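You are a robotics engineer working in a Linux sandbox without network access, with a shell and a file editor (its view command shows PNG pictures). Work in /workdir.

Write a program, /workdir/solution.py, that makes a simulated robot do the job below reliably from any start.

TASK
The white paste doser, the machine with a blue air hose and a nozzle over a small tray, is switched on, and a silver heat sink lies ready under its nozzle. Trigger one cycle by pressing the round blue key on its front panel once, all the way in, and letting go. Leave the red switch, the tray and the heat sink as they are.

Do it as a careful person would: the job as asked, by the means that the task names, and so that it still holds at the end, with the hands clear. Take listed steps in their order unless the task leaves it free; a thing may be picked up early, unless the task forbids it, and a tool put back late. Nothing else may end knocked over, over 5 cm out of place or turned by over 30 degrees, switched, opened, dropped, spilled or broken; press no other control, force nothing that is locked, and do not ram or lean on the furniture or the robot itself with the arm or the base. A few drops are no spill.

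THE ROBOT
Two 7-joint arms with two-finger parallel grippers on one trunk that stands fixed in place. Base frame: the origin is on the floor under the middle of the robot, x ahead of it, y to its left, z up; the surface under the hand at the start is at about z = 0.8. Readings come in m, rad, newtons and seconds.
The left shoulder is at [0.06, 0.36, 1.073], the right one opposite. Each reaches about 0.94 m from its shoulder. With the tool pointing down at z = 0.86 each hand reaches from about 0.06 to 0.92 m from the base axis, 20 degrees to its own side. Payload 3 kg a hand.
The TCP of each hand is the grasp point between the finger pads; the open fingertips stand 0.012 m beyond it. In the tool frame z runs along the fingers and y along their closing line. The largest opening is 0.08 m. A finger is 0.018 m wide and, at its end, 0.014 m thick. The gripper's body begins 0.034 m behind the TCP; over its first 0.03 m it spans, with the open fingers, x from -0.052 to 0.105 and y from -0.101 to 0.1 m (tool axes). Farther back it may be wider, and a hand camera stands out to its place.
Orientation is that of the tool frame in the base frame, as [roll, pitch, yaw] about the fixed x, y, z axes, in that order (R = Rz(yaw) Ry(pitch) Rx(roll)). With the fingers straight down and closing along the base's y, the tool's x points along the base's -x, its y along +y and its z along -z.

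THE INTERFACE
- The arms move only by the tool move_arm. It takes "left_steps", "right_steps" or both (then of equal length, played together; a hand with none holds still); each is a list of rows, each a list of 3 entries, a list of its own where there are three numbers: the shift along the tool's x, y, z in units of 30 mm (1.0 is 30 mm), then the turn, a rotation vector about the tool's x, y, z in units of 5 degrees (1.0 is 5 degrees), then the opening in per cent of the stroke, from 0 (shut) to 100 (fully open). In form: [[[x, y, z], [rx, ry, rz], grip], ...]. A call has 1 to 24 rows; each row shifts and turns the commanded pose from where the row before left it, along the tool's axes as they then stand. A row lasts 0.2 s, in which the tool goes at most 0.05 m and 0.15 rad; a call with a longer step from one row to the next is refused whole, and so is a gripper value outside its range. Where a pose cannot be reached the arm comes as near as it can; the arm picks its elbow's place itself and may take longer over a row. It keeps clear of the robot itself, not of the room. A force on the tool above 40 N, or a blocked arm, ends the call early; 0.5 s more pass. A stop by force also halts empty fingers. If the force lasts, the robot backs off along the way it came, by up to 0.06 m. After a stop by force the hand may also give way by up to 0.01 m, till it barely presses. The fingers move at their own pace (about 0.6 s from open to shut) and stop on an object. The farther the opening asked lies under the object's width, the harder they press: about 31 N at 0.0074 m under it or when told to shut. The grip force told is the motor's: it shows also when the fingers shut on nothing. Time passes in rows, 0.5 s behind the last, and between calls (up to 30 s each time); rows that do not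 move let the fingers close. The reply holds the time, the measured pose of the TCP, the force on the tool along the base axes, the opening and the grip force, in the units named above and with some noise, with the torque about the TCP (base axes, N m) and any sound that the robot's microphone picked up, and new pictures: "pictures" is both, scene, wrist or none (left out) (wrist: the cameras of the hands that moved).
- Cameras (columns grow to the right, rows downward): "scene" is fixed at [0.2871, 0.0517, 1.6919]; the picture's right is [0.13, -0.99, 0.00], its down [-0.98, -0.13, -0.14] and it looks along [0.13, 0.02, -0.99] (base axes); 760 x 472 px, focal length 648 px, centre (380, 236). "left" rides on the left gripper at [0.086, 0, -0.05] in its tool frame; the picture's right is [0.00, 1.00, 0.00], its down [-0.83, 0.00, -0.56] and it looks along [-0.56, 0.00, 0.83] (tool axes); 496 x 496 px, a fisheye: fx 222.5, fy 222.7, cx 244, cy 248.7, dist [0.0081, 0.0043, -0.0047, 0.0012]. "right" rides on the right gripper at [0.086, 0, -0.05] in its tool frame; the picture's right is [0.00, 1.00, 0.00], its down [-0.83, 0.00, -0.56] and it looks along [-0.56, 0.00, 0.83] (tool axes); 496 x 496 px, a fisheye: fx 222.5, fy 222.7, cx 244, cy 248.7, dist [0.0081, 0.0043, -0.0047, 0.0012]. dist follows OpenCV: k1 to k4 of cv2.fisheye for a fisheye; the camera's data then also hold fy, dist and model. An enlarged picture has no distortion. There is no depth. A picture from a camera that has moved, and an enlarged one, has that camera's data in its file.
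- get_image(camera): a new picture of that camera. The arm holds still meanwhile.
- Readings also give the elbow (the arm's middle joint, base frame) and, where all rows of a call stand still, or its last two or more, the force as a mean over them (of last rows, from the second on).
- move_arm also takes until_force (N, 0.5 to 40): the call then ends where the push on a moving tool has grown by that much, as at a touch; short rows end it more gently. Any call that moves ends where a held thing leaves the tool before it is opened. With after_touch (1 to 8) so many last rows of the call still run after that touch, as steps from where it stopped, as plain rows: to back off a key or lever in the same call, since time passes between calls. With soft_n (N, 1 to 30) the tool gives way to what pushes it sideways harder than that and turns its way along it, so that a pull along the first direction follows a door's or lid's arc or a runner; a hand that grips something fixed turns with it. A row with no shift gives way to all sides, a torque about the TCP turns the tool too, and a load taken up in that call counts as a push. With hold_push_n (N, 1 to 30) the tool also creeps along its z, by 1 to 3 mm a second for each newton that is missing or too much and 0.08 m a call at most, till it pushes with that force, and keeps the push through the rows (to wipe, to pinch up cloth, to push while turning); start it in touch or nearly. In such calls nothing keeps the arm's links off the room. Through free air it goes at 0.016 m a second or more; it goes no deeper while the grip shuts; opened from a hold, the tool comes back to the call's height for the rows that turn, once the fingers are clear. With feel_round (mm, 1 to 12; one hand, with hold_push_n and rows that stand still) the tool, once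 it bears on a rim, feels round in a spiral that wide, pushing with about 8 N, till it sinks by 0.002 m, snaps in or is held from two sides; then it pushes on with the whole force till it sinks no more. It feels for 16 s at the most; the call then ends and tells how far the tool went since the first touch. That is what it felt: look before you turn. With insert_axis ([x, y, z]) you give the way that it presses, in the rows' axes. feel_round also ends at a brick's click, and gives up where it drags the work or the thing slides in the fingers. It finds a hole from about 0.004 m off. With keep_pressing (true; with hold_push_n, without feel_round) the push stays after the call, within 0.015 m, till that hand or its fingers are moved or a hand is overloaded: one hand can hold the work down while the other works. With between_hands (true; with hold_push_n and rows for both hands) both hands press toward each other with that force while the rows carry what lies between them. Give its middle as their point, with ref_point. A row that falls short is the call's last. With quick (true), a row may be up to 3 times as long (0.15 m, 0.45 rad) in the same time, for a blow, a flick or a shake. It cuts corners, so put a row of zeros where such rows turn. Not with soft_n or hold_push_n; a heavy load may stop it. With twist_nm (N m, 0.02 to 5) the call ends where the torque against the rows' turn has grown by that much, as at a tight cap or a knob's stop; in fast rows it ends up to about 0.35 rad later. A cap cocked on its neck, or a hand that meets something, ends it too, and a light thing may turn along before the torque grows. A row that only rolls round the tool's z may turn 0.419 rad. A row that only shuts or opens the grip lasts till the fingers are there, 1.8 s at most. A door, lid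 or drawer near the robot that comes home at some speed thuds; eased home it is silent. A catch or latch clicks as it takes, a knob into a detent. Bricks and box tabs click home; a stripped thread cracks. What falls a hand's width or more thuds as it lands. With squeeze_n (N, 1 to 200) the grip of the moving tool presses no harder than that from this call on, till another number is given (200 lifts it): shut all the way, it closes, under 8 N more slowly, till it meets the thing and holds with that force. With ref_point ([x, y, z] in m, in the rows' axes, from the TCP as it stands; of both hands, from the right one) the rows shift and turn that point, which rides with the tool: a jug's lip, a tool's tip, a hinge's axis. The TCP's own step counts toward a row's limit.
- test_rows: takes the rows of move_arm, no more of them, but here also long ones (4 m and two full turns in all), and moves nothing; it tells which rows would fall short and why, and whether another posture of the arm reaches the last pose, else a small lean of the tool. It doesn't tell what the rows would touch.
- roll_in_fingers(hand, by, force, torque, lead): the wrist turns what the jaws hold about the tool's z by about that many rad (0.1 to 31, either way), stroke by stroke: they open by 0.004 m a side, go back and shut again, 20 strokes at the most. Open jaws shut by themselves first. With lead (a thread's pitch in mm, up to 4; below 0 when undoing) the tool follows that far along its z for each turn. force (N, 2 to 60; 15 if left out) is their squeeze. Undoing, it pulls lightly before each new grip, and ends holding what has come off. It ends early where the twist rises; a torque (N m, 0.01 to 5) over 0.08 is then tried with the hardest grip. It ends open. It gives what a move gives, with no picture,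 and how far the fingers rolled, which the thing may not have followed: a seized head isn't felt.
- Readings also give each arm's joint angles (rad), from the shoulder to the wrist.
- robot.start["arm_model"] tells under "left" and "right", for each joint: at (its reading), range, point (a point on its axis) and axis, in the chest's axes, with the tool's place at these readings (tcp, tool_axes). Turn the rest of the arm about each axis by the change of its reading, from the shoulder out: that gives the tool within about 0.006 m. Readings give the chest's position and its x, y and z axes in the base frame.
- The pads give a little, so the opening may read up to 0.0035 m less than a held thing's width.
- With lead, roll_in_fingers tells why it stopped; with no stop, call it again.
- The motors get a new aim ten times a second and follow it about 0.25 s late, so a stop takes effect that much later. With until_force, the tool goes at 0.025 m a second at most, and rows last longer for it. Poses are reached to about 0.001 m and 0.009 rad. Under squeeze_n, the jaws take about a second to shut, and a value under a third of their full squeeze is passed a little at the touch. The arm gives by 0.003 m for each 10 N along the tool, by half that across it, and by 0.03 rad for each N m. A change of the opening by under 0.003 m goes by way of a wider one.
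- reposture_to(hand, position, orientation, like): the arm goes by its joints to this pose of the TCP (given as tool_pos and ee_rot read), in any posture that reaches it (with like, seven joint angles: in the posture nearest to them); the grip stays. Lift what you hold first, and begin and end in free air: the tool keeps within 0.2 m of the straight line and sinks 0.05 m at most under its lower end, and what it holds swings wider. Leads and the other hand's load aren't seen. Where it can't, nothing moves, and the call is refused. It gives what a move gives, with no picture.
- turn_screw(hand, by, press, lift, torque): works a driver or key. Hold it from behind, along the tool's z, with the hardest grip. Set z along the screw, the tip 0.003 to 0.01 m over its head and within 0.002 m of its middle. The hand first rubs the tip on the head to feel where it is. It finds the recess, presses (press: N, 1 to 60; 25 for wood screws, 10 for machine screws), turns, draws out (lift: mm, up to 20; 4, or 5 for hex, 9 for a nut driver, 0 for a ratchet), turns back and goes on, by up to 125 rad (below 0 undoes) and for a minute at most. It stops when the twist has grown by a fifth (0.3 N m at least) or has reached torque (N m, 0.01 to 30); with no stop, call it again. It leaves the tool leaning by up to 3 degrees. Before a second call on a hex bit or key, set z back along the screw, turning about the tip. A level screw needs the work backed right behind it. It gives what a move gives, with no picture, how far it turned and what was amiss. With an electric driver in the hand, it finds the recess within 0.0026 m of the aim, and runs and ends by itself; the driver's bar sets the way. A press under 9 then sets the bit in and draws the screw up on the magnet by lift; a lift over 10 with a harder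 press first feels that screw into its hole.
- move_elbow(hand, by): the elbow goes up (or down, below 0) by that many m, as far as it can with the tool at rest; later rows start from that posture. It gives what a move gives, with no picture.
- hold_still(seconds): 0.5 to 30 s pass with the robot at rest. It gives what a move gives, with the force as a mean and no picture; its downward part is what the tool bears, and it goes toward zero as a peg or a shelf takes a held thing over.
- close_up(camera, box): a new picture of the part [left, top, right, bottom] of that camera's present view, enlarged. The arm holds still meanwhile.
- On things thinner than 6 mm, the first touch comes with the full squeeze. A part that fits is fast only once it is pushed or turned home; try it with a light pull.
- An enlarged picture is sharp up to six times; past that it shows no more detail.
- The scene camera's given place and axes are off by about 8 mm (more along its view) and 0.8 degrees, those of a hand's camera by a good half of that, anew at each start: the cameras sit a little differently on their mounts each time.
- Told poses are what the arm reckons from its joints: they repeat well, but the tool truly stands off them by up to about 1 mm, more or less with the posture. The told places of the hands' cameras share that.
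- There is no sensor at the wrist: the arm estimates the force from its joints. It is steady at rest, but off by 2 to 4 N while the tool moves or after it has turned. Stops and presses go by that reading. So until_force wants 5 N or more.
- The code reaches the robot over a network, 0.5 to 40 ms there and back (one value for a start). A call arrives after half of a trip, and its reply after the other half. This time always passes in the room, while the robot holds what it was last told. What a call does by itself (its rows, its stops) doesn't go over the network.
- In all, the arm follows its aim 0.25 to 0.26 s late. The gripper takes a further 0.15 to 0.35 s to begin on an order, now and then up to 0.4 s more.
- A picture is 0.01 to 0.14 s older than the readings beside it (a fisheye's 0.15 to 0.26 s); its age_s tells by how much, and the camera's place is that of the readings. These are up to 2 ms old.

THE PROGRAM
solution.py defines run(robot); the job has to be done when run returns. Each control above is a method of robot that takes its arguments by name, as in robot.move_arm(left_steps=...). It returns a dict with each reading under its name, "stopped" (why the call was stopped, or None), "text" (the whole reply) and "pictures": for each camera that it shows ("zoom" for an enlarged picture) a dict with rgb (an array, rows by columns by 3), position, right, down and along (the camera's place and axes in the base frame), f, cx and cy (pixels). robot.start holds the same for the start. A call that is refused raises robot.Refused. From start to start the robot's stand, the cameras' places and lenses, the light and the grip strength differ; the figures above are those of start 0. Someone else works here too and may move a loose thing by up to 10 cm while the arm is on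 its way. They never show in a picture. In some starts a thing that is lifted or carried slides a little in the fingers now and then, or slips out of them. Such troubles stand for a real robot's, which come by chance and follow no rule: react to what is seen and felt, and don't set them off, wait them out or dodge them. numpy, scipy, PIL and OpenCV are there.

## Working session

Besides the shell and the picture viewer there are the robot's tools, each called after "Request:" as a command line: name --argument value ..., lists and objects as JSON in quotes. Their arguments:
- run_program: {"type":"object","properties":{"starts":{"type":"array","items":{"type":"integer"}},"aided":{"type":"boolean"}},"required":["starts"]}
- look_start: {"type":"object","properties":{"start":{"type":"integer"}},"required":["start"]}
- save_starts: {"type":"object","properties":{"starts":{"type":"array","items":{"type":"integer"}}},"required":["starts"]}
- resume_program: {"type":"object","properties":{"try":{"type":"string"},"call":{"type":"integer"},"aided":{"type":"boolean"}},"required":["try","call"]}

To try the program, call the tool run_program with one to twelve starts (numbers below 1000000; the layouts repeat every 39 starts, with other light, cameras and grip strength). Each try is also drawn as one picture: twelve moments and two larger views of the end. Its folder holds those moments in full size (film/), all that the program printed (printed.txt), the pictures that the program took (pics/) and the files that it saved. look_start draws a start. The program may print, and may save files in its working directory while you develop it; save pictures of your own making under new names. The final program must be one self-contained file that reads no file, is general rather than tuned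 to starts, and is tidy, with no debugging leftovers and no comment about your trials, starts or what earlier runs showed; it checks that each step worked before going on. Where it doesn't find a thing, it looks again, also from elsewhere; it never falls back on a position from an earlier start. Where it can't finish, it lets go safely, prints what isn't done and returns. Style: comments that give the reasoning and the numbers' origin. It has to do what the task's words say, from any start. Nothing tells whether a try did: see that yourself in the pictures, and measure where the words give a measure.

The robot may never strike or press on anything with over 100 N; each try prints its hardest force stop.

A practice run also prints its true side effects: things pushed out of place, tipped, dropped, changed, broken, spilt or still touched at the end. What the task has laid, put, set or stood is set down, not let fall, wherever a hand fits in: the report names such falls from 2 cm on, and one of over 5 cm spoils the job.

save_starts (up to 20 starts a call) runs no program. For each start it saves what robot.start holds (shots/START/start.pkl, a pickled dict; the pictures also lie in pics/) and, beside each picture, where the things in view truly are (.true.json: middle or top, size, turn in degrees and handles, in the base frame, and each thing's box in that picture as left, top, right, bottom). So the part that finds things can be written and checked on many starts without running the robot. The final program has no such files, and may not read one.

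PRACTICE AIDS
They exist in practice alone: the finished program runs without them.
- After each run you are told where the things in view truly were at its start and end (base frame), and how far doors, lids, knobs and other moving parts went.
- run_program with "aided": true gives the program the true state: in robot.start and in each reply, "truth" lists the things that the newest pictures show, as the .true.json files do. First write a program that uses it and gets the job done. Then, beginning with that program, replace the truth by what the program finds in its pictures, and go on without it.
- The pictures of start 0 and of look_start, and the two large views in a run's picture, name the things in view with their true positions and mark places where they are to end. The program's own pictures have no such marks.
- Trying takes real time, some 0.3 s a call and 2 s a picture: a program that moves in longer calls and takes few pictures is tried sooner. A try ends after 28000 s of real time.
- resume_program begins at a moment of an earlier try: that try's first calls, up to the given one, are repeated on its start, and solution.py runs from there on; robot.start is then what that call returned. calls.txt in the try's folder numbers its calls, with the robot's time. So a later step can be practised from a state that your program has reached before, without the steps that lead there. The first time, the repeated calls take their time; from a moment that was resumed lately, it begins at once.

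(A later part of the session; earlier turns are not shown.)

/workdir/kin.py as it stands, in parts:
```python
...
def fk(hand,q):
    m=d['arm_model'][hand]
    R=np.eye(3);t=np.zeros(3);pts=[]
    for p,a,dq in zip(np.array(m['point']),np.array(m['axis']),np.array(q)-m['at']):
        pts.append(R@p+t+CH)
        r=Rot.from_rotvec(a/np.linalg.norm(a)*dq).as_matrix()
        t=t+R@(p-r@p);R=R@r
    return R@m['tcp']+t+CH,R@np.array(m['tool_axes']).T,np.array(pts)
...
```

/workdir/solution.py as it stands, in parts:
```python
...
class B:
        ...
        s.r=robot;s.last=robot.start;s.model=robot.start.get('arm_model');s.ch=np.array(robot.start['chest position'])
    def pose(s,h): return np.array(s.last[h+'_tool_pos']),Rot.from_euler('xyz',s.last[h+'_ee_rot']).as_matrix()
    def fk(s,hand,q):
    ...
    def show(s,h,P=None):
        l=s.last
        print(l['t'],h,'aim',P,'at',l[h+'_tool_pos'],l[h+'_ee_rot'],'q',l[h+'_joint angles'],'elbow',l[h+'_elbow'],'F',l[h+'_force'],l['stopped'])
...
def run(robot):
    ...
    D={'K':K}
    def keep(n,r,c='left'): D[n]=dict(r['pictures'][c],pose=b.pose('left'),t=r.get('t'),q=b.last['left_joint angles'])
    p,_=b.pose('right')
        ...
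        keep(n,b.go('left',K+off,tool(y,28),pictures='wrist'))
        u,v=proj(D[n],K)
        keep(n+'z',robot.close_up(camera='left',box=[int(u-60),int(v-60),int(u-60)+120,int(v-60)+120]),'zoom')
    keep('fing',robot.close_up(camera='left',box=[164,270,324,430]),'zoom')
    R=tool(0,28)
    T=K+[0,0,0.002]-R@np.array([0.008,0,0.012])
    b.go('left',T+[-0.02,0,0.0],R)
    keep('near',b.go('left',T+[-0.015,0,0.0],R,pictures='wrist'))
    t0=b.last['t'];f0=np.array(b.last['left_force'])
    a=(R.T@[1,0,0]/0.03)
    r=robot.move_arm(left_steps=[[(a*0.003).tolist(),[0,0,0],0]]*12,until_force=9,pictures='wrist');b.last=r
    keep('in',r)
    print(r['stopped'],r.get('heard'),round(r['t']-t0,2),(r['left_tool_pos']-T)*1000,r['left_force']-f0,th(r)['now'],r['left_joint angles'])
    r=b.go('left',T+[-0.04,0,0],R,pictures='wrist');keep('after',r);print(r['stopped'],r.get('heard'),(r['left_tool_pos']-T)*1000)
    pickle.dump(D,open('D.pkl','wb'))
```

View /workdir/pics/m.png

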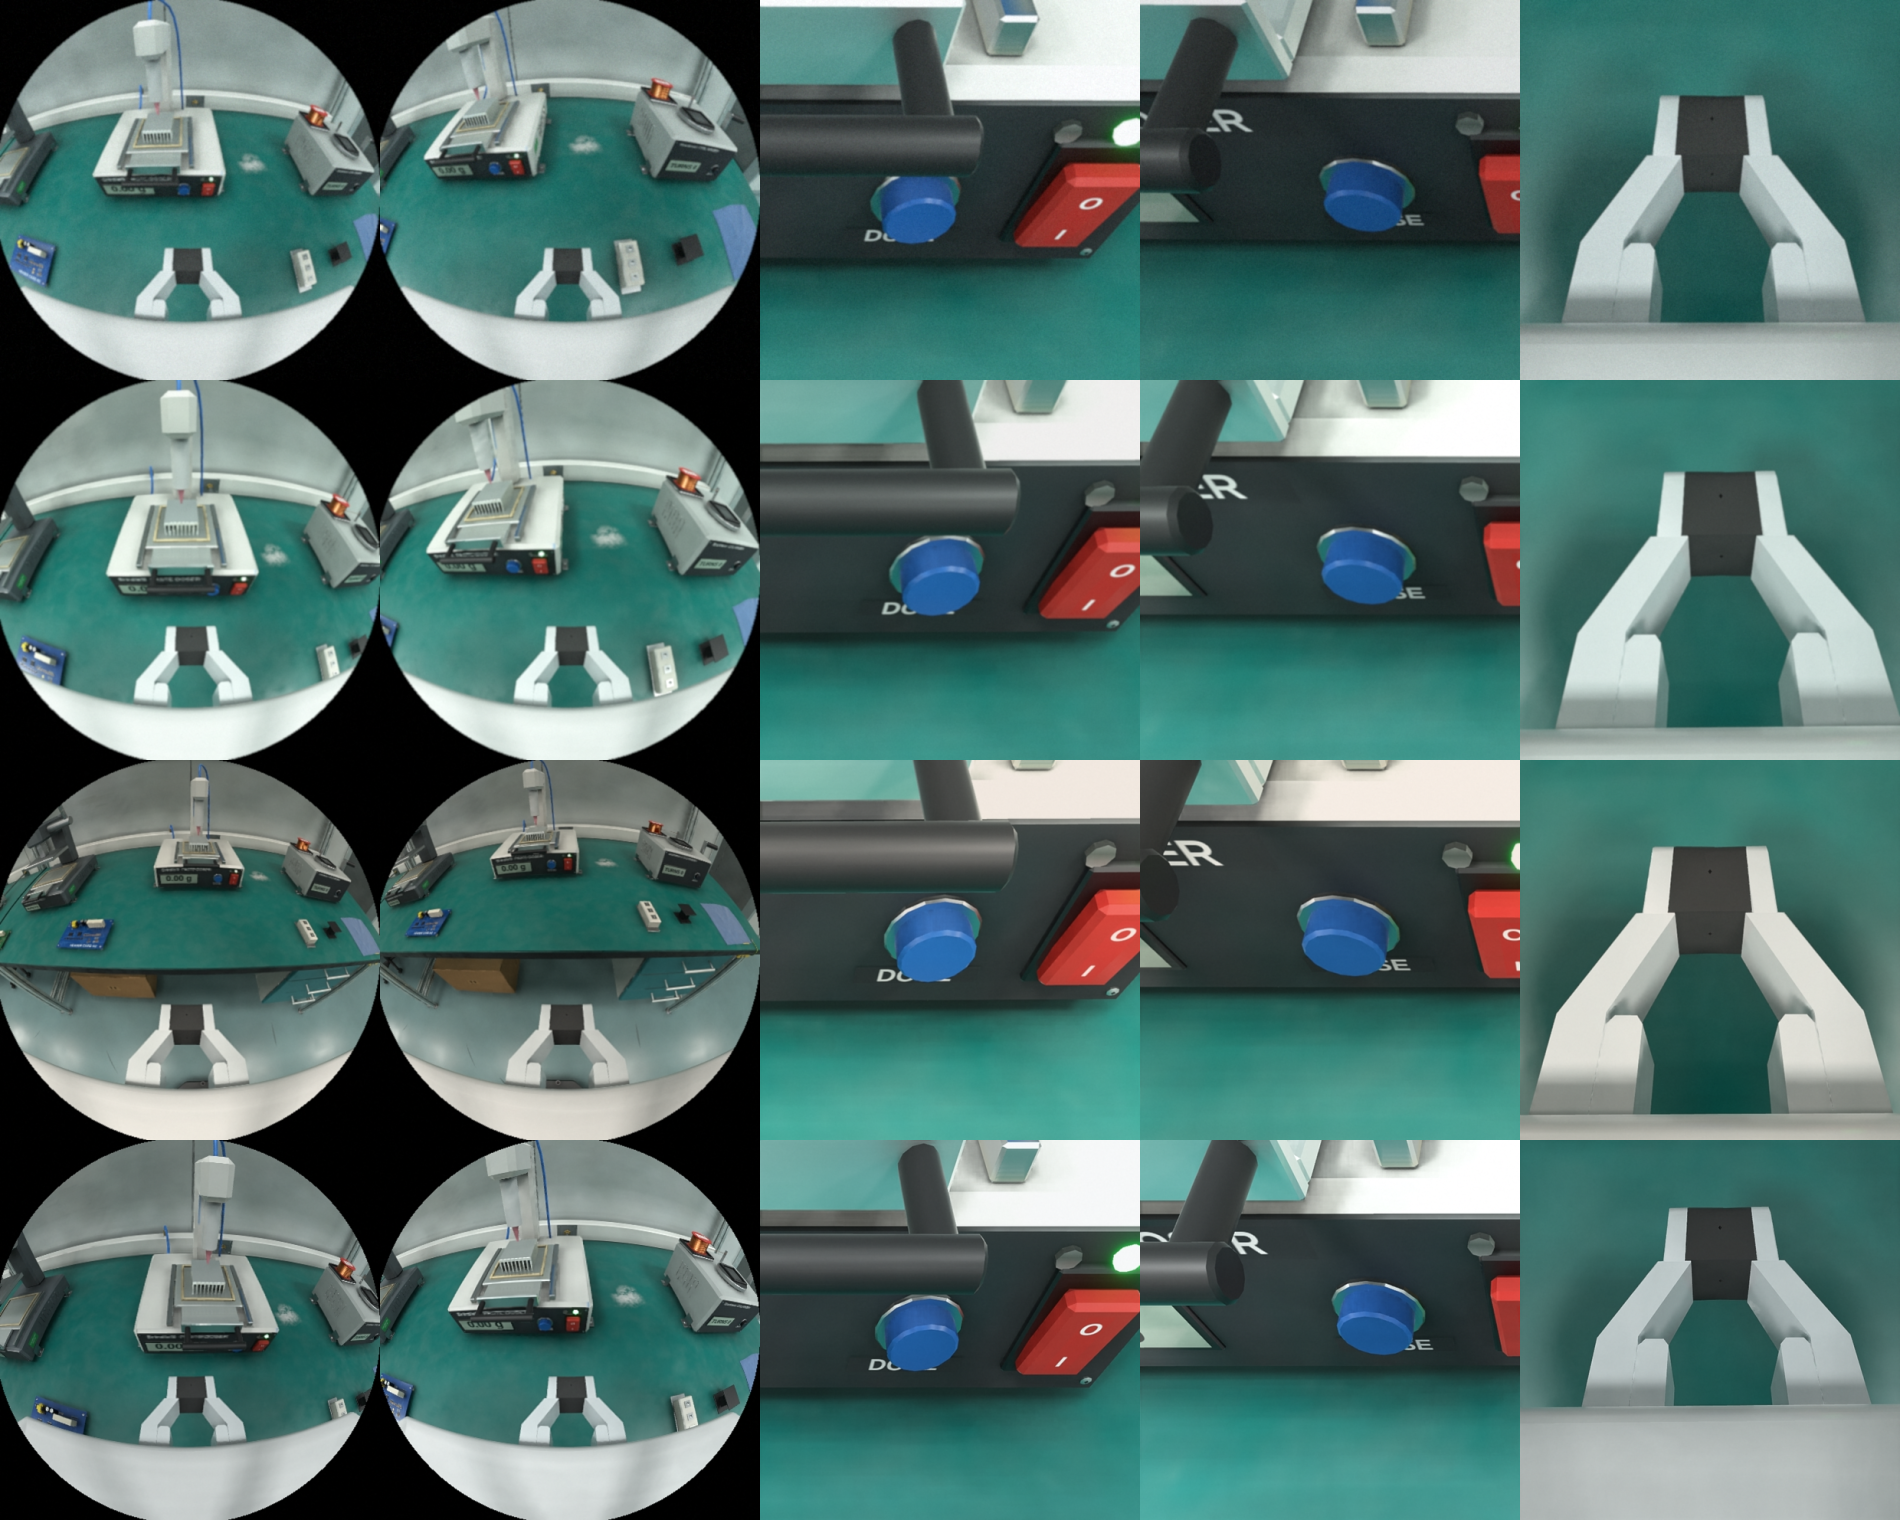

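```bash
cd /workdir; cat > dev.py <<'E'
import pickle,glob,numpy as np,cv2
from scipy.optimize import least_squares
from PIL import Image
np.set_printoptions(precision=2,suppress=True,linewidth=200)
def project(p,X):
    d=np.asarray(X)-p['position'];x,y,z=d@p['right'],d@p['down'],d@p['along']
    if p.get('model')=='fisheye':
        r=np.maximum(np.hypot(x,y),1e-9);t=np.arctan2(r,z);s=t*np.polyval(np.r_[p['dist'][::-1],1],t*t)/r
    else: s=1/z
    return np.stack([p['cx']+p['f']*s*x,p['cy']+p.get('fy',p['f'])*s*y],-1)
def sample(p,X):
    uv=project(p,X).astype('f');return cv2.remap(p['rgb'],uv[...,0],uv[...,1],cv2.INTER_LINEAR,borderMode=cv2.BORDER_REPLICATE)
def blue(rgb):
    a=cv2.GaussianBlur(rgb.astype('f'),(0,0),1);r,g,b=a.transpose(2,0,1)
    return (b>1.2*g+6)&(b>1.6*r+6)
A=np.linspace(0,2*np.pi,48,endpoint=False);U=np.c_[np.cos(A),np.sin(A)]
def fit(pics,K):
    sup=[]
    for p in pics:
        n,l,st,c=cv2.connectedComponentsWithStats(blue(p['rgb']).astype('u1'));i=1+st[1:,4].argmax()
        pts=np.argwhere(l==i)[:,::-1];sup.append((pts@U.T).max(0))
    def f(x):
        ring=x[:3]+x[3]*np.c_[0*A,U];M=np.r_[ring,ring+[x[4],0,0]]
        return np.concatenate([(project(p,M)@U.T).max(0)-s for p,s in zip(pics,sup)])
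    s=least_squares(f,np.r_[K,0.01,0.01],x_scale=0.001,loss='soft_l1')
    return s.x,np.sqrt(np.mean(s.fun**2))
def pad(p):
    P,R=p['pose'];st=1e-4
    z,y=np.mgrid[0.035:-0.03:-st,-0.035:0.035:st]
    im=sample(p,P+0.009*R[:,0]+y[...,None]*R[:,1]+z[...,None]*R[:,2])
    return im
ims=[]
if __name__=='__main__':
  for f in sorted(glob.glob('runs/008*/D.pkl')):
    D=pickle.load(open(f,'rb'));K=D['K'];R=D['mid1']['pose'][1]
    x,e=fit([D[n] for n in('mid0z','mid1z','mid2z')],K)
    im=pad(D['fing']);ims.append(im)
    g=cv2.GaussianBlur(im.min(2).astype('f'),(0,0),2);gx=np.gradient(g,axis=1)
    pr=gx[:400].mean(0)
    best=max((pr[j]-pr[i],i,j) for i in range(100,400) for j in range(i+140,i+250))
    _,i,j=best
    e2=gx[:,j-3:j+4].mean(1)-gx[:,i-3:i+4].mean(1);top=np.argmax(e2>0.5*np.percentile(e2,90))
    o=gx[top+30:top+120].mean(0);oi=o[:i].argmax();oj=j+o[j:].argmin()
    print(f,'err',(x[:3]-K)*1000,'in tool',R.T@(x[:3]-K)*1000,'r,L',x[3:]*1000,round(e,2),'pad w',(j-i)/10,'outer',(oj-oi)/10,'y',round((i+j)/20-35,2),'z',round(35-top/10,2))
  Image.fromarray(np.vstack([np.hstack(ims[:3]),np.hstack(ims[3:])])).resize((1400,866)).save('pics/m.png')
E
python3 dev.py
```

```text
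runs/008_start11/D.pkl err [ 0.86  8.63 -0.05] in tool [ 0.34 -8.63  0.8 ] r,L [11.07 10.43] 3.79 pad w 16.7 outer 26.6 y -8.35 z 9.4
runs/008_start12/D.pkl err [0.07 2.07 3.25] in tool [ 2.91 -2.07 -1.45] r,L [11.06 10.5 ] 4.6 pad w 17.1 outer 27.2 y -1.65 z 9.5
runs/008_start14/D.pkl err [-3.43  0.82 10.38] in tool [ 7.57 -0.86 -7.88] r,L [10.87 10.17] 3.16 pad w 17.6 outer 28.2 y -1.1 z 8.2
runs/008_start17/D.pkl err [ 7.77 -1.51 -5.86] in tool [-1.55  1.51  9.61] r,L [11.38 10.53] 4.26 pad w 16.2 outer 25.9 y 2.1 z 12.9
runs/008_start3/D.pkl err [ 0.93  0.41 -5.33] in tool [-4.26 -0.39  3.34] r,L [11.27 10.42] 1.99 pad w 15.6 outer 25.1 y -0.6 z 7.1
runs/008_start4/D.pkl err [-3.   -2.74  4.47] in tool [ 2.56  2.75 -4.74] r,L [11.04 10.42] 1.4 pad w 16.8 outer 27.0 y 2.8 z 6.4
```

View /workdir/pics/m.png

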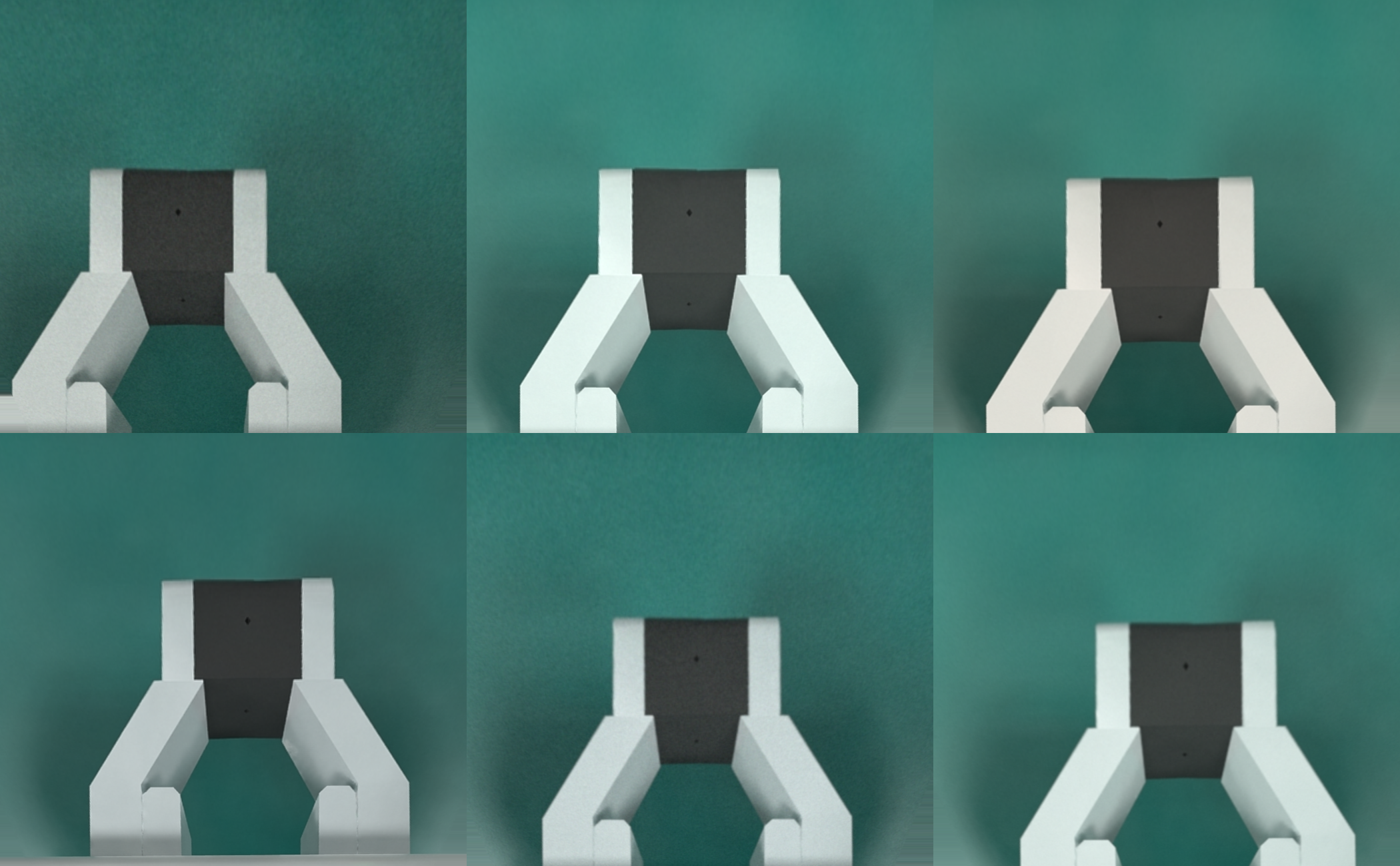

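```bash
cd /workdir; cat > v.py <<'E'
from dev import *
import kin
rows=[]
for s in (3,14):
    D=pickle.load(open(f'runs/008_start{s}/D.pkl','rb'));K=D['K']
    x,e=fit([D[n] for n in('mid0z','mid1z','mid2z')],K)
    z,y=np.mgrid[0.062:-0.062:-0.00025,0.034:-0.09:-0.00025]
    r=[D['in']['rgb']]
    for n in ('mid2','near','in'):
        im=sample(D[n],x[:3]+np.stack([0*y+0.010,y,z],-1))[:496,:496].copy()
        for yy in np.arange(-0.08,0.03,0.01):
            for zz in np.arange(-0.05,0.06,0.01): cv2.circle(im,(int((0.034-yy)/0.00025),int((0.062-zz)/0.00025)),3 if abs(yy)+abs(zz)<1e-6 else 1,(255,0,255),-1)
        r.append(im)
    rows.append(np.hstack(r))
    print(s,'wrist',kin.fk('left',D['in']['q'])[2][5],D['look0']['q'],D['look1']['q'],D['look2']['q'])
Image.fromarray(np.vstack(rows)).save('pics/m.png')
q0=np.array([0.218,-0.574,0.314,2.475,0.178,1.225,0.426]);q1=np.array(D['look0']['q'])
C=np.array([[0,0,.012],[0,.1,-.034],[0,-.1,-.034],[.105,0,-.04],[-.052,0,-.034]])
for t in np.linspace(0,1,9):
    P,R,pts=kin.fk('left',q0+t*(q1-q0));W=P+C@R.T;print(P,W.max(0),W.min(0))
E
python3 v.py
```

```text
3 wrist [0.43 0.1  1.02] [1.285, -0.367, -0.351, 2.806, -1.895, 1.012, -0.733] [1.389, 0.08, -0.208, 2.447, -1.663, 1.052, -0.66] [1.29, -0.077, -0.251, 2.763, -1.909, 1.042, -0.463]
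14 wrist [0.66 0.06 0.99] [1.285, -0.368, -0.354, 2.805, -1.892, 1.005, -0.744] [1.389, 0.08, -0.209, 2.447, -1.67, 1.054, -0.658] [1.293, -0.072, -0.248, 2.759, -1.901, 1.047, -0.459]
[0.38 0.15 1.12] [0.43 0.25 1.16] [0.27 0.05 1.11]
[0.39 0.17 1.1 ] [0.43 0.26 1.15] [0.28 0.07 1.09]
[0.39 0.19 1.09] [0.44 0.25 1.16] [0.3  0.1  1.08]
[0.41 0.19 1.08] [0.47 0.26 1.16] [0.32 0.13 1.05]
[0.42 0.19 1.07] [0.48 0.26 1.15] [0.32 0.13 1.04]
[0.42 0.17 1.06] [0.48 0.24 1.14] [0.33 0.11 1.03]
[0.43 0.15 1.05] [0.46 0.2  1.15] [0.34 0.07 1.02]
[0.42 0.12 1.04] [0.43 0.2  1.14] [0.36 0.02 1.  ]
[0.4  0.08 1.02] [0.41 0.18 1.13] [ 0.35 -0.02  0.98]
```

View /workdir/pics/m.png

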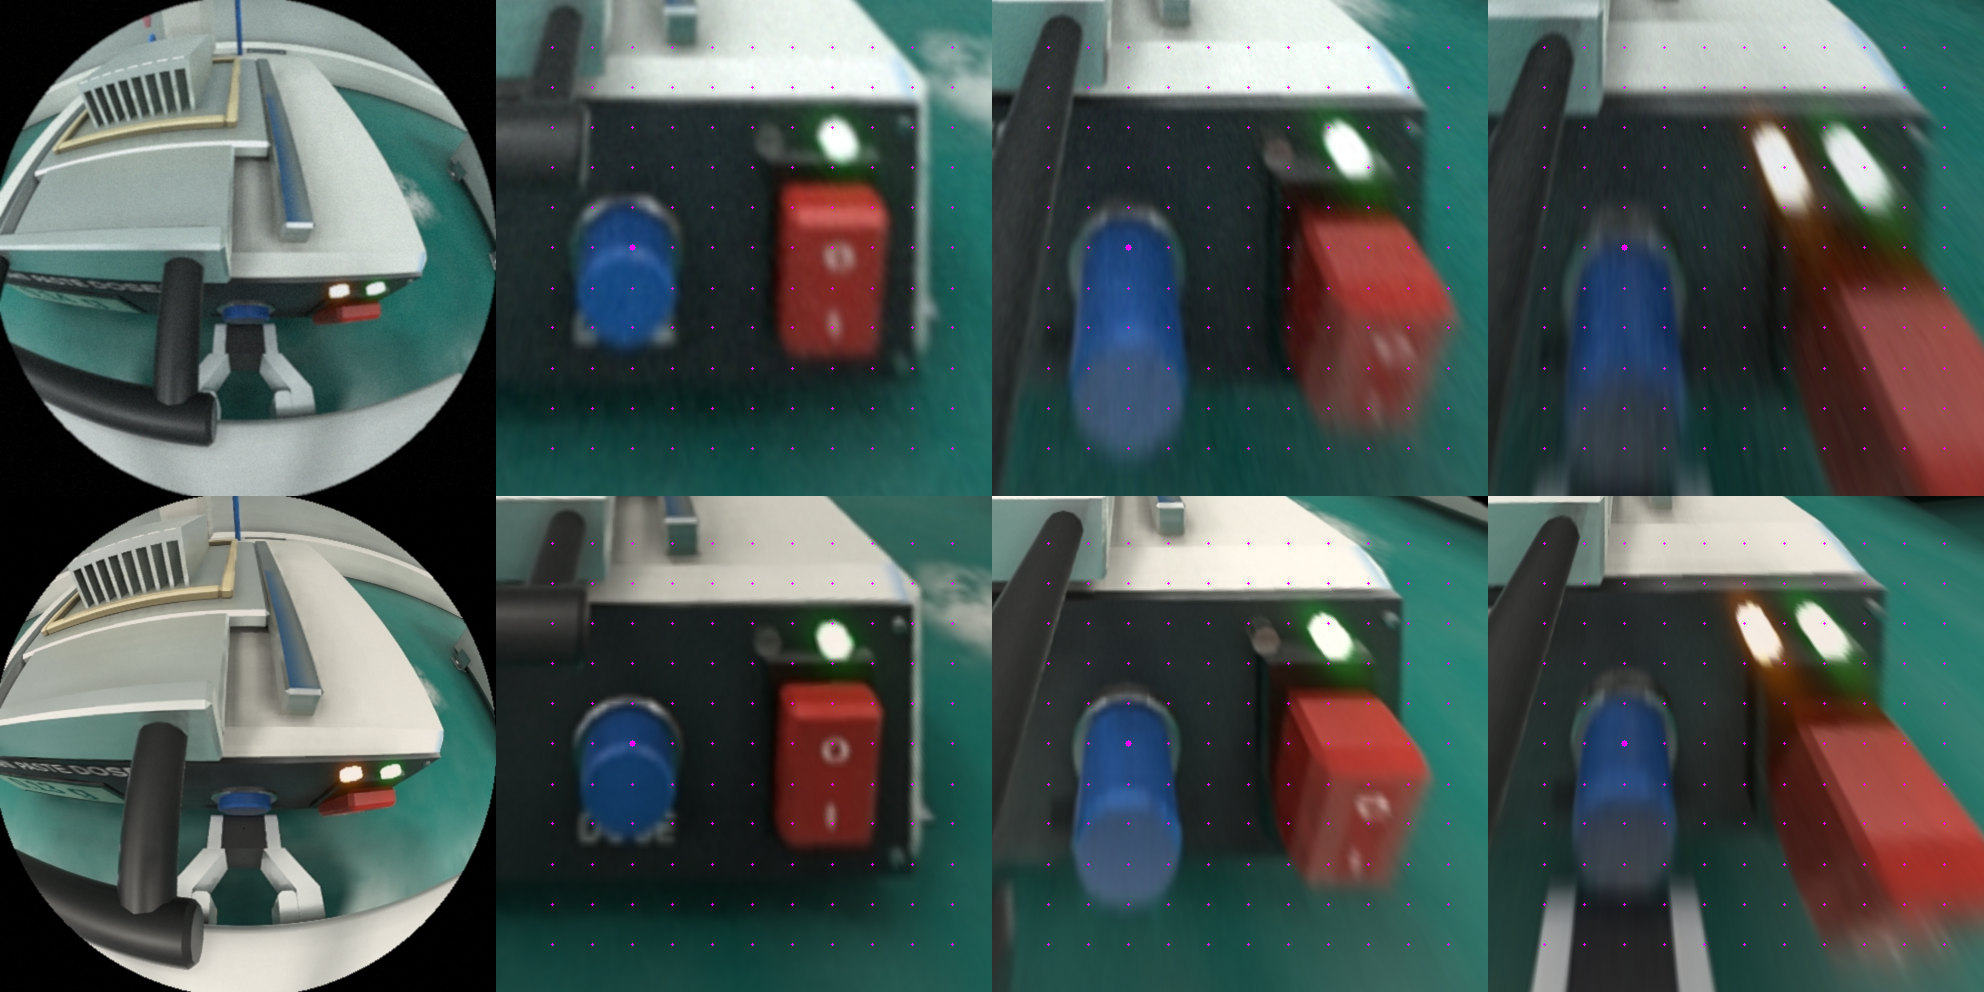

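```bash
cd /workdir; cat > main.py <<'E'
"""Press the paste doser's round blue key once, all the way in, and let go.

The key sits on an upright black panel 5 cm over the bench, with the red switch to its right
and the tray's handle jutting out above it. The left hand comes at it from the front, with
shut fingers and its camera on top. That camera finds the key, and the fingertips in its view
tell how the camera really sits on its mount.

Lengths are in m. "Panel axes" are: into the panel, to the left, up.
"""
from itertools import product

import cv2
import numpy as np
from scipy.optimize import least_squares
from scipy.spatial.transform import Rotation

# The doser's make, as measured in pictures; places are in panel axes from the key's face.
KEY_RADIUS = 0.011
KEY_LENGTH = 0.0105             # how far the key stands out of its collar
KEY_TRAVEL = 0.005
SWITCH_GAP = 0.048              # to the middle of the red switch
DOSE_LAMP = [0.009, -0.032, 0.029]      # glows amber while paste flows

# The shut fingertips, in tool axes, as the hand camera sees them and as they touch.
FINGER_TOP = 0.009              # half of a finger's 0.018 width
TIPS_WIDTH = 0.0263             # across both tips
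PADS_WIDTH = 0.0165             # across the two black pads between them
TIPS_SEEN_END = 0.009           # where their top face curves out of sight
LEADING_EDGE = [0.008, 0.0, 0.012]      # the upper front edge, which meets the key

# Dipped by 28 degrees, the gripper's underside (0.052 under the fingers) passes 0.018 over
# the bench, and the tray's handle lies in the gap between palm and camera, 0.015 from the palm.
PRESS_DIP = np.radians(28)
AIM_HIGH = 0.002                # the tips' face lies under their edge, so high misses cost less
STAND_OFF = 0.02
# The key's spring takes 3 N and the force reading is up to 4 N off: 9 N can only be its stop.
STOP_FORCE = 9.0
GUARD_FORCE = 25.0              # well over a good press, well under anything harmful

# Places near the chest, which the bench's machines don't reach to. 1.10 is over their decks.
TRAVEL_HEIGHT = 1.10
RIGHT_PARK = [0.40, -0.40, 1.12]
LEFT_TURN = [0.38, 0.15, 1.12]
# From the arm model: pointing ahead with the wrist joint above the tool, off the bench.
WRIST_UP = [1.3, -0.3, -0.35, 2.75, -1.85, 1.0, -0.7]
# Where to look from: TCP and heading in degrees. The first three see all that is ahead and
# lie 0.07 or more apart, for depth; the others look to the sides and round the tray's handle.
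LOOKOUTS = [([0.38, 0.06, 1.00], 0), ([0.38, -0.06, 0.98], 0), ([0.38, -0.14, 0.98], 10),
            ([0.34, 0.00, 0.96], 0), ([0.40, -0.08, 1.02], -25), ([0.42, 0.16, 1.00], 25),
            ([0.42, 0.04, 0.98], 25)]
LOOK_DIP = np.radians(20)


class CannotFinish(Exception):
    """A step failed its check; the text says which."""


# ---------------------------------------------------------------- geometry

def panel_axes(heading):
    return Rotation.from_euler("z", heading).as_matrix()


def pointing(heading, dip):
    """Tool axes with the fingers along the heading, dipped, and the camera (tool x) on top."""
    level = np.array([[0.0, 0.0, 1.0], [0.0, -1.0, 0.0], [1.0, 0.0, 0.0]])
    return Rotation.from_euler("ZY", [heading, dip]).as_matrix() @ level


def project(pic, points):
    """Pixels of base-frame points, in a fisheye picture or an enlarged (pinhole) one."""
    offset = np.asarray(points) - pic["position"]
    x, y, z = (offset @ pic[axis] for axis in ("right", "down", "along"))
    if pic.get("model") == "fisheye":
        radius = np.maximum(np.hypot(x, y), 1e-9)
        angle = np.arctan2(radius, z)
        scale = angle * np.polyval([*pic["dist"][::-1], 1.0], angle ** 2) / radius
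    else:
        scale = 1.0 / z
    return np.stack([pic["cx"] + pic["f"] * scale * x,
                     pic["cy"] + pic.get("fy", pic["f"]) * scale * y], axis=-1)


def ray(pic, pixel):
    """Unit direction, in the base frame, of a pixel of a fisheye picture."""
    matrix = np.array([[pic["f"], 0, pic["cx"]], [0, pic["fy"], pic["cy"]], [0, 0, 1.0]])
    x, y = cv2.fisheye.undistortPoints(np.array([[pixel]], float), matrix,
                                       np.array(pic["dist"], float))[0, 0]
    direction = x * pic["right"] + y * pic["down"] + pic["along"]
    return direction / np.linalg.norm(direction)


def sample(pic, grid):
    """The picture's colours at a grid of base-frame points."""
    pixels = project(pic, grid).astype(np.float32)
    return cv2.remap(pic["rgb"], pixels, None, cv2.INTER_LINEAR,
                     borderMode=cv2.BORDER_REPLICATE).astype(np.float32)


def meet(origins, directions):
    """The point nearest to all rays, and by how much the worst of them misses it."""
    across = [np.eye(3) - np.outer(d, d) for d in directions]
    point = np.linalg.lstsq(sum(across), sum(a @ o for a, o in zip(across, origins)),
                            rcond=None)[0]
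    return point, max(np.linalg.norm(a @ (point - o)) for a, o in zip(across, origins))


# ---------------------------------------------------------------- seeing

def blue_mask(rgb):
    """Ratios of channels outlast dim light and colour casts; the teal mat has green over blue."""
    red, green, blue = cv2.split(cv2.GaussianBlur(rgb.astype(np.float32), (0, 0), 0.8))
    return (blue > 1.2 * green + 6) & (blue > 1.5 * red + 6)


def red_mask(rgb):
    red, green, blue = cv2.split(cv2.GaussianBlur(rgb.astype(np.float32), (0, 0), 0.8))
    return (red > 1.5 * green + 10) & (red > 1.5 * blue + 10)


def blobs(mask, min_area):
    """The mask's connected patches, each as an array of (column, row)."""
    count, labels, stats, _ = cv2.connectedComponentsWithStats(mask.astype(np.uint8))
    return [np.argwhere(labels == i)[:, ::-1] for i in range(1, count)
            if stats[i, cv2.CC_STAT_AREA] >= min_area]


def key_candidates(pic):
    """Blue patches with a red one of like size beside them: (blue ray, red ray, blue's angle).

    The red neighbour tells the key from the air hose, the cloth and the circuit board.
    """
    found = []
    for blue, red in product(blobs(blue_mask(pic["rgb"]), 12), blobs(red_mask(pic["rgb"]), 12)):
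        width = 2 * np.sqrt(len(blue) / np.pi)
        gap = np.linalg.norm(blue.mean(0) - red.mean(0))
        # Seen squarely, the gap is 2.2 key widths and the switch has twice the key's area.
        if width < gap < 4.5 * width and 0.5 < len(red) / len(blue) < 6:
            found.append((ray(pic, blue.mean(0)), ray(pic, red.mean(0)), width / pic["f"]))
    return found


def match_key(view_a, view_b):
    """Key and switch in space from two (picture, candidates), if their measures fit the doser's."""
    origins = [view_a[0]["position"], view_b[0]["position"]]
    for a, b in product(view_a[1], view_b[1]):
        key, key_miss = meet(origins, [a[0], b[0]])
        switch, switch_miss = meet(origins, [a[1], b[1]])
        widths = [seen[2] * (key - origin) @ seen[0] for seen, origin in zip((a, b), origins)]
        if (a[0] @ b[0] < np.cos(np.radians(8))         # enough parallax for depth
                and max(key_miss, switch_miss) < 0.004
                and all(abs(width - 2 * KEY_RADIUS) < 0.007 for width in widths)
                and abs(np.linalg.norm(key - switch) - SWITCH_GAP) < 0.012
                and abs(key[2] - switch[2]) < 0.012):
            return key, switch
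    return None


def panel_heading(pic, key, guess, span):
    """The heading into the panel, within span degrees of the guess.

    Level edges (the panel's rims, the handle, the tray) keep their direction when the picture
    is laid on a level plane, so averaging along the true direction leaves them sharpest.
    """
    into, left = np.mgrid[-0.03:0.09:0.001, -0.06:0.16:0.002]
    grid = np.stack([into, left, np.zeros_like(into)], axis=-1)

    def sharpness(heading):
        profile = sample(pic, key + grid @ panel_axes(heading).T).mean(axis=(1, 2))
        return np.sum(np.diff(profile) ** 2)

    return max(guess + np.radians(np.arange(-span, span, 0.5)), key=sharpness)


def camera_shift(pic, tcp, axes):
    """How far the hand camera sits from its told place (tool axes), or None if unclear.

    Laid on the plane of the fingers' top faces, the picture shows light tip, black pads,
    light tip. A shifted camera only scales and slides that pattern, which gives the shift.
    """
    step = 0.0001
    z, y = np.mgrid[0.04:-0.025:-step, -0.035:0.035:step]
    plane = tcp + np.stack([np.full_like(y, FINGER_TOP), y, z], axis=-1) @ axes.T
    # The weakest channel is high only on the grey fingers, not on the coloured mat.
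    slope = np.gradient(cv2.GaussianBlur(sample(pic, plane).min(axis=2), (0, 0), 2), axis=1)

    # The pads' two long edges, within a quarter of their true distance from each other.
    columns = slope.mean(axis=0)
    apart = y[0][None, :] - y[0][:, None]
    score = np.where(abs(apart / PADS_WIDTH - 1) < 0.25, columns[None, :] - columns[:, None], 0)
    first, second = np.unravel_index(score.argmax(), score.shape)
    reach = round((TIPS_WIDTH - PADS_WIDTH) / step)
    if first < reach // 2 or second > len(columns) - reach // 2:
        return None

    # Those edges begin at the tips' end; 3 to 12 mm behind it the outer edges run straight.
    strength = (slope[:, second - 3:second + 4] - slope[:, first - 3:first + 4]).mean(axis=1)
    end = np.argmax(strength > 0.5 * np.percentile(strength, 90))
    columns = slope[end + 30:end + 120].mean(axis=0)
    begin = max(first - reach, 0)
    low = y[0, begin + columns[begin:first].argmax()]
    high = y[0, second + columns[second:second + reach].argmin()]
    scale, pad_scale = (high - low) / TIPS_WIDTH, apart[first, second] / PADS_WIDTH
    if abs(scale - pad_scale) > 0.04:
        return None

    told = (pic["position"] - tcp) @ axes
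    seen = np.array([FINGER_TOP, (low + high) / 2, z[end, 0]])
    shift = [FINGER_TOP, 0.0, TIPS_SEEN_END] - (seen - told) / ((scale + pad_scale) / 2) - told
    return shift if np.linalg.norm(shift) < 0.025 else None     # five times the usual error


def fit_key(pics, guess, heading):
    """The middle of the key's face from its outlines in enlarged pictures, or None.

    A cylinder along the heading is fitted so that it reaches as far as the blue patch does in
    every direction of every picture. A robust loss shrugs off a corner hidden by the handle.
    """
    angles = np.linspace(0, 2 * np.pi, 48, endpoint=False)
    circle = np.column_stack([np.cos(angles), np.sin(angles)])
    outlines = []
    for pic in pics:
        patches = blobs(blue_mask(pic["rgb"]), 500)
        if patches:
            outlines.append((pic, (max(patches, key=len) @ circle.T).max(axis=0)))
    if len(outlines) < 2:
        return None
    axes = panel_axes(heading)

    def misfit_mm(unknowns):
        face, radius, length = unknowns[:3], unknowns[3], unknowns[4]
        rim = face + radius * circle @ axes[:, 1:].T
        rims = np.vstack([rim, rim + length * axes[:, 0]])
        return np.concatenate([((project(pic, rims) @ circle.T).max(axis=0) - outline)
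                               * 1000 * np.linalg.norm(guess - pic["position"]) / pic["f"]
                               for pic, outline in outlines])

    fit = least_squares(misfit_mm, [*guess, KEY_RADIUS, KEY_LENGTH], x_scale=0.001,
                        loss="soft_l1", f_scale=0.3)
    is_key = abs(fit.x[3] - KEY_RADIUS) < 0.002 and abs(fit.x[4] - KEY_LENGTH) < 0.003
    return fit.x[:3] if is_key and np.median(abs(fit.fun)) < 0.8 else None


def dose_lamp_lit(pic, key, heading):
    """Whether the dose lamp glows: a small white-hot patch at its place, in an amber halo."""
    lamp = key + panel_axes(heading) @ DOSE_LAMP
    pixels_per_m = pic["f"] / np.linalg.norm(lamp - pic["position"])
    rgb = pic["rgb"]
    for patch in blobs(rgb[..., :2].min(axis=2) > 200, 10):
        # The green power lamp is 0.016 away, and either is about 0.007 wide.
        if (np.linalg.norm(patch.mean(0) - project(pic, lamp)) < 0.007 * pixels_per_m
                and 0.003 < np.sqrt(len(patch)) / pixels_per_m < 0.012):
            core = np.zeros(rgb.shape[:2], np.uint8)
            core[patch[:, 1], patch[:, 0]] = 1
            red, green, blue = rgb[cv2.dilate(core, np.ones((9, 9), np.uint8)) > core].mean(axis=0)
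            if red > green and red > 1.25 * blue:
                return True
    return False


# ---------------------------------------------------------------- moving

class Arms:
    """Straight moves in base-frame terms; keeps the newest readings."""

    GRIP = {"left": 0, "right": 100}    # the left fingers shut to one firm tip

    def __init__(self, robot):
        self.robot = robot
        self.now = robot.start

    def pose(self, hand="left"):
        return (np.array(self.now[hand + "_tool_pos"]),
                Rotation.from_euler("xyz", self.now[hand + "_ee_rot"]).as_matrix())

    def rows(self, shift, axes=None, hand="left", stride=0.04):
        """Rows for a base-frame shift and a turn to axes, under 0.05 m and 0.15 rad each."""
        begin = self.pose(hand)[1]
        turn = np.zeros(3) if axes is None else Rotation.from_matrix(begin.T @ axes).as_rotvec()
        count = int(max(np.linalg.norm(shift) / stride, np.linalg.norm(turn) / 0.12)) + 1
        rows = []
        for i in range(count):
            then = begin @ Rotation.from_rotvec(turn * i / count).as_matrix()
            rows.append([(shift @ then / count / 0.03).tolist(),
                         (np.degrees(turn) / count / 5).tolist(), self.GRIP[hand]])
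        return rows

    def play(self, rows, hand="left", **options):
        for first in range(0, len(rows), 24):
            self.now = self.robot.move_arm(**{hand + "_steps": rows[first:first + 24]}, **options)
            if self.now["stopped"]:
                break
        return self.now

    def go(self, place, axes=None, hand="left", **options):
        """Move through free air, and check that the hand got there."""
        self.play(self.rows(place - self.pose(hand)[0], axes, hand), hand, **options)
        if self.now["stopped"]:
            raise CannotFinish(f"the {hand} hand met something: {self.now['stopped']}")
        reached, reached_axes = self.pose(hand)
        askew = 0.0 if axes is None else Rotation.from_matrix(reached_axes.T @ axes).magnitude()
        if np.linalg.norm(reached - place) > 0.015 or askew > 0.06:
            raise CannotFinish(f"the {hand} hand does not reach {np.round(place, 3)}")

    def look(self):
        """A picture from the left hand at rest: it is up to 0.26 s older than its pose."""
        self.now = self.robot.hold_still(seconds=0.5)
        return self.robot.get_image(camera="left")["pictures"]["left"]

    def enlarge(self, pic, point, half):
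        """An enlarged picture of the present view, half pixels to each side of a point."""
        size = np.array(pic["rgb"].shape[1::-1])
        column, row = np.clip(project(pic, point), half, size - half).astype(int).tolist()
        box = [column - half, row - half, column + half, row + half]
        return self.robot.close_up(camera="left", box=box)["pictures"]["zoom"]


# ---------------------------------------------------------------- the job

def get_ready(arms):
    """Park the right hand, and turn the left one to point ahead, both well short of the bench."""
    for hand, place in (("right", RIGHT_PARK), ("left", LEFT_TURN)):
        x, y, z = arms.pose(hand)[0]
        # Up, then straight back: a hand may start beside the doser's tall column.
        arms.go([x, y, max(z, TRAVEL_HEIGHT)], hand=hand)
        arms.go([min(x, place[0] + 0.04), y, place[2]], hand=hand)
        arms.go(place, hand=hand)
    place, heading = LOOKOUTS[0]
    angles = Rotation.from_matrix(pointing(np.radians(heading), LOOK_DIP)).as_euler("xyz")
    arms.now = arms.robot.reposture_to(hand="left", position=place,
                                       orientation=angles.tolist(), like=WRIST_UP)
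    # The other postures for this pose differ by half a turn of a joint.
    if arms.now["stopped"] or max(abs(np.subtract(arms.now["left_joint angles"], WRIST_UP))) > 1.2:
        raise CannotFinish("the left arm did not come to its pressing posture")
    if arms.now["left_grip_width"] > 0.003:
        raise CannotFinish("the left fingers did not shut")


def find_key(arms):
    """The key's rough place and the panel's heading, from as many lookouts as it takes."""
    views = []
    for place, heading in LOOKOUTS:
        arms.go(place, pointing(np.radians(heading), LOOK_DIP))
        pic = arms.look()
        view = (pic, key_candidates(pic))
        for earlier in views:
            match = match_key(earlier, view)
            if match:
                key, switch = match
                left = key - switch
                heading = panel_heading(pic, key, np.arctan2(-left[0], left[1]), 35)
                return key - panel_axes(heading)[:, 0] * KEY_LENGTH / 2, heading
        views.append(view)
    raise CannotFinish("no blue key beside a red switch is in view")


def measure_key(arms, key, heading):
    """The key's face to about a millimetre, and the heading, from close by."""
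    # TCP places in panel axes. From the key's right and from low down the handle hides nothing,
    # and 0.09 back the hand stays clear of it even if the rough place is 0.03 off.
    views = [[-0.10, -0.08, 0.045], [-0.13, 0.03, 0.035], [-0.09, -0.02, 0.025],
             [-0.13, -0.05, 0.035], [-0.11, 0.0, 0.025], [-0.09, -0.06, 0.035]]
    axes, tool = panel_axes(heading), pointing(heading, PRESS_DIP)
    close_ups, shifts = [], []
    for view in views:
        arms.go(key + axes @ view, tool)
        pic = arms.look()
        tcp, tool_now = arms.pose()
        close_ups.append(arms.enlarge(pic, key, 70))
        shift = camera_shift(arms.enlarge(pic, tcp + FINGER_TOP * tool_now[:, 0], 80),
                             tcp, tool_now)
        if shift is not None:
            shifts.append(shift)
        if len(close_ups) < 3 or len(shifts) < 2:
            continue
        heading = panel_heading(pic, key, heading, 10)
        face = fit_key(close_ups[-3:], key, heading)
        shift = np.median(shifts, axis=0)
        if face is not None and np.sum(np.linalg.norm(shifts - shift, axis=1) < 0.002) >= 2:
            # All views share one tool direction, so the key is off just as the camera is.
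            return face + tool @ shift, heading
    raise CannotFinish("the key's place could not be measured well enough to press it")


def press_key(arms, key, heading):
    """One stroke in to the stop and out again. Returns (dosed, met the key's own stop)."""
    into = panel_axes(heading)[:, 0]
    tool = pointing(heading, PRESS_DIP)
    touch = key + [0.0, 0.0, AIM_HIGH] - tool @ LEADING_EDGE
    # Down to the key's height while still short of the handle, then level in under it.
    arms.go(touch - 3 * STAND_OFF * into, tool, until_force=15)
    arms.go(touch - STAND_OFF * into, tool, until_force=15)
    arms.now = arms.robot.hold_still(seconds=0.5)
    free_force = np.array(arms.now["left_force"])

    # Paste flows as long as the key is held, so the stroke is short. It only ever goes on:
    # after a stop by force the hand gives way, and pushing again could be a second press.
    # Arm and stop yield 0.5 mm for each newton, so 0.005 past the stop makes about 13 N.
    rest = [[0.0] * 3, [0.0] * 3, Arms.GRIP["left"]]
    stroke = (touch - arms.pose()[0]) @ into + KEY_TRAVEL + 0.005
    clicked = False
    try:
        for _ in range(4):
            reply = arms.play(arms.rows(stroke * into, stride=0.004) + [rest],
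                              until_force=GUARD_FORCE, pictures="wrist")
            clicked = clicked or "click" in str(reply.get("heard"))
            firm = bool(reply["stopped"]) or (free_force - reply["left_force"]) @ into > STOP_FORCE
            if firm:
                break
            stroke = 0.003
        depth = (arms.pose()[0] - touch) @ into
    finally:
        arms.play(arms.rows(-4 * STAND_OFF * into, stride=0.02))
    dosed = clicked or dose_lamp_lit(reply["pictures"]["left"], key, heading)
    return dosed, firm and depth > KEY_TRAVEL - 0.001


def withdraw(arms, key, heading):
    """Take the hand well away from the doser, and see that the key came out again."""
    axes = panel_axes(heading)
    arms.go(key + axes @ [-0.11, -0.02, 0.03])
    still_dosing = dose_lamp_lit(arms.look(), key, heading)
    arms.go(key + axes @ [-0.14, -0.02, 0.13])
    if still_dosing:
        raise CannotFinish("the key was let go, but the dose lamp is still lit")


def run(robot):
    arms = Arms(robot)
    dosed = False
    try:
        get_ready(arms)
        key, heading = find_key(arms)
        # A second stroke is allowed only if the first brought neither click nor lamp.
        for _ in range(2):
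            key, heading = measure_key(arms, key, heading)
            dosed, bottomed = press_key(arms, key, heading)
            withdraw(arms, key, heading)
            if dosed:
                break
        else:
            raise CannotFinish("pushing brought neither a click nor the dose lamp")
        if not bottomed:
            raise CannotFinish("the key's stop was not felt where it should be")
        print("Done: the blue key was pressed once, to its stop, and let go.")
    except (CannotFinish, robot.Refused) as trouble:
        print("A cycle was triggered, but" if dosed else "Not done, no cycle triggered:", trouble)
E
cat > wrap.py <<'E'

# ---- development wrapper
import pickle as _pk
_run=run
def run(robot):
    g=globals();log=[]
    np.set_printoptions(precision=4,suppress=True,linewidth=200)
    out=[]
    def wrap(n,show):
        f=g[n]
        def w(*a):
            r=f(*a);log.append((n,[x for x in a if not isinstance(x,Arms)],r))
            if show: out.append(f"{n[:7]} {show(r)}")
            return r
        g[n]=w
    mm=lambda v:None if v is None else np.round(np.array(v)*1000,1).tolist()
    kh=lambda r:(mm(r[0]),round(float(np.degrees(r[1])),1))
    wrap('key_candidates',len);wrap('camera_shift',mm);wrap('fit_key',None);wrap('dose_lamp_lit',str);wrap('find_key',kh);wrap('measure_key',kh);wrap('press_key',lambda r:[bool(x) for x in r])
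    pl=Arms.play
    def play(s,rows,hand='left',**o):
        r=pl(s,rows,hand,**o)
        if r.get('heard') or o.get('pictures') or r['stopped']: out.append(f"[t {r['t']} {r['left_tool_pos']} F {r['left_force']} {r.get('heard')} {r['stopped']}]")
        log.append(('play',None,{k:v for k,v in r.items() if k not in('pictures','truth')}))
        return r
    Arms.play=play
    try:_run(robot)
    finally:
        print('; '.join(out));_pk.dump(log,open('log.pkl','wb'))
E
cat main.py wrap.py > solution.py; python3 -c "
import main,kin,numpy as np
print(np.abs(main.pointing(np.radians(20),np.radians(15))-kin.tool(20,15)).max())
import pickle,glob
for f in sorted(glob.glob('runs/008*/D.pkl')):
    D=pickle.load(open(f,'rb'));K=D['K']
    v=[(D[n],main.key_candidates(D[n])) for n in('look0','look1','look2')]
    ms=[main.match_key(v[i],v[j]) for i,j in((0,1),(1,2))]
    print([len(x[1]) for x in v],[m and np.round((m[0]-K)*1000,1) for m in ms],np.degrees(main.panel_heading(D['look1'],K,0.2,35)).round(1),np.round(1000*main.camera_shift(D['fing'],*D['fing']['pose']),1),[main.dose_lamp_lit(D[n],K,0) for n in('near','in','after')])
"
```

```text
3.3306690738754696e-16
[1, 1, 1] [array([4.3, 9.7, 1.1]), array([10. , 11.7, -3.9])] -1.5 [-0.9  8.2  0.3] [False, True, False]
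[1, 1, 1] [array([11.5,  3.5, -4.8]), array([18. ,  7.1, -9.9])] -1.0 [-2.6  1.6  1.5] [False, True, False]
[1, 1, 1] [array([1.7, 3. , 9.7]), array([4. , 3.2, 8.9])] -1.5 [-5.   1.   4.6] [False, True, False]
[1, 1, 1] [None, array([ 23. ,  -2. , -18.1])] -0.0 [ 1.3 -2.2 -5. ] [False, True, False]
[1, 1, 1] [array([ 4.5,  2. , -2.4]), array([ 9.6,  5.1, -7.6])] -0.5 [ 4.1  0.5 -1.1] [False, True, False]
[1, 1, 1] [array([-3.9, -4.3,  9.9]), array([ 1.3, -2.1,  4.3])] -0.5 [-1.9 -2.8  4. ] [False, True, False]
```

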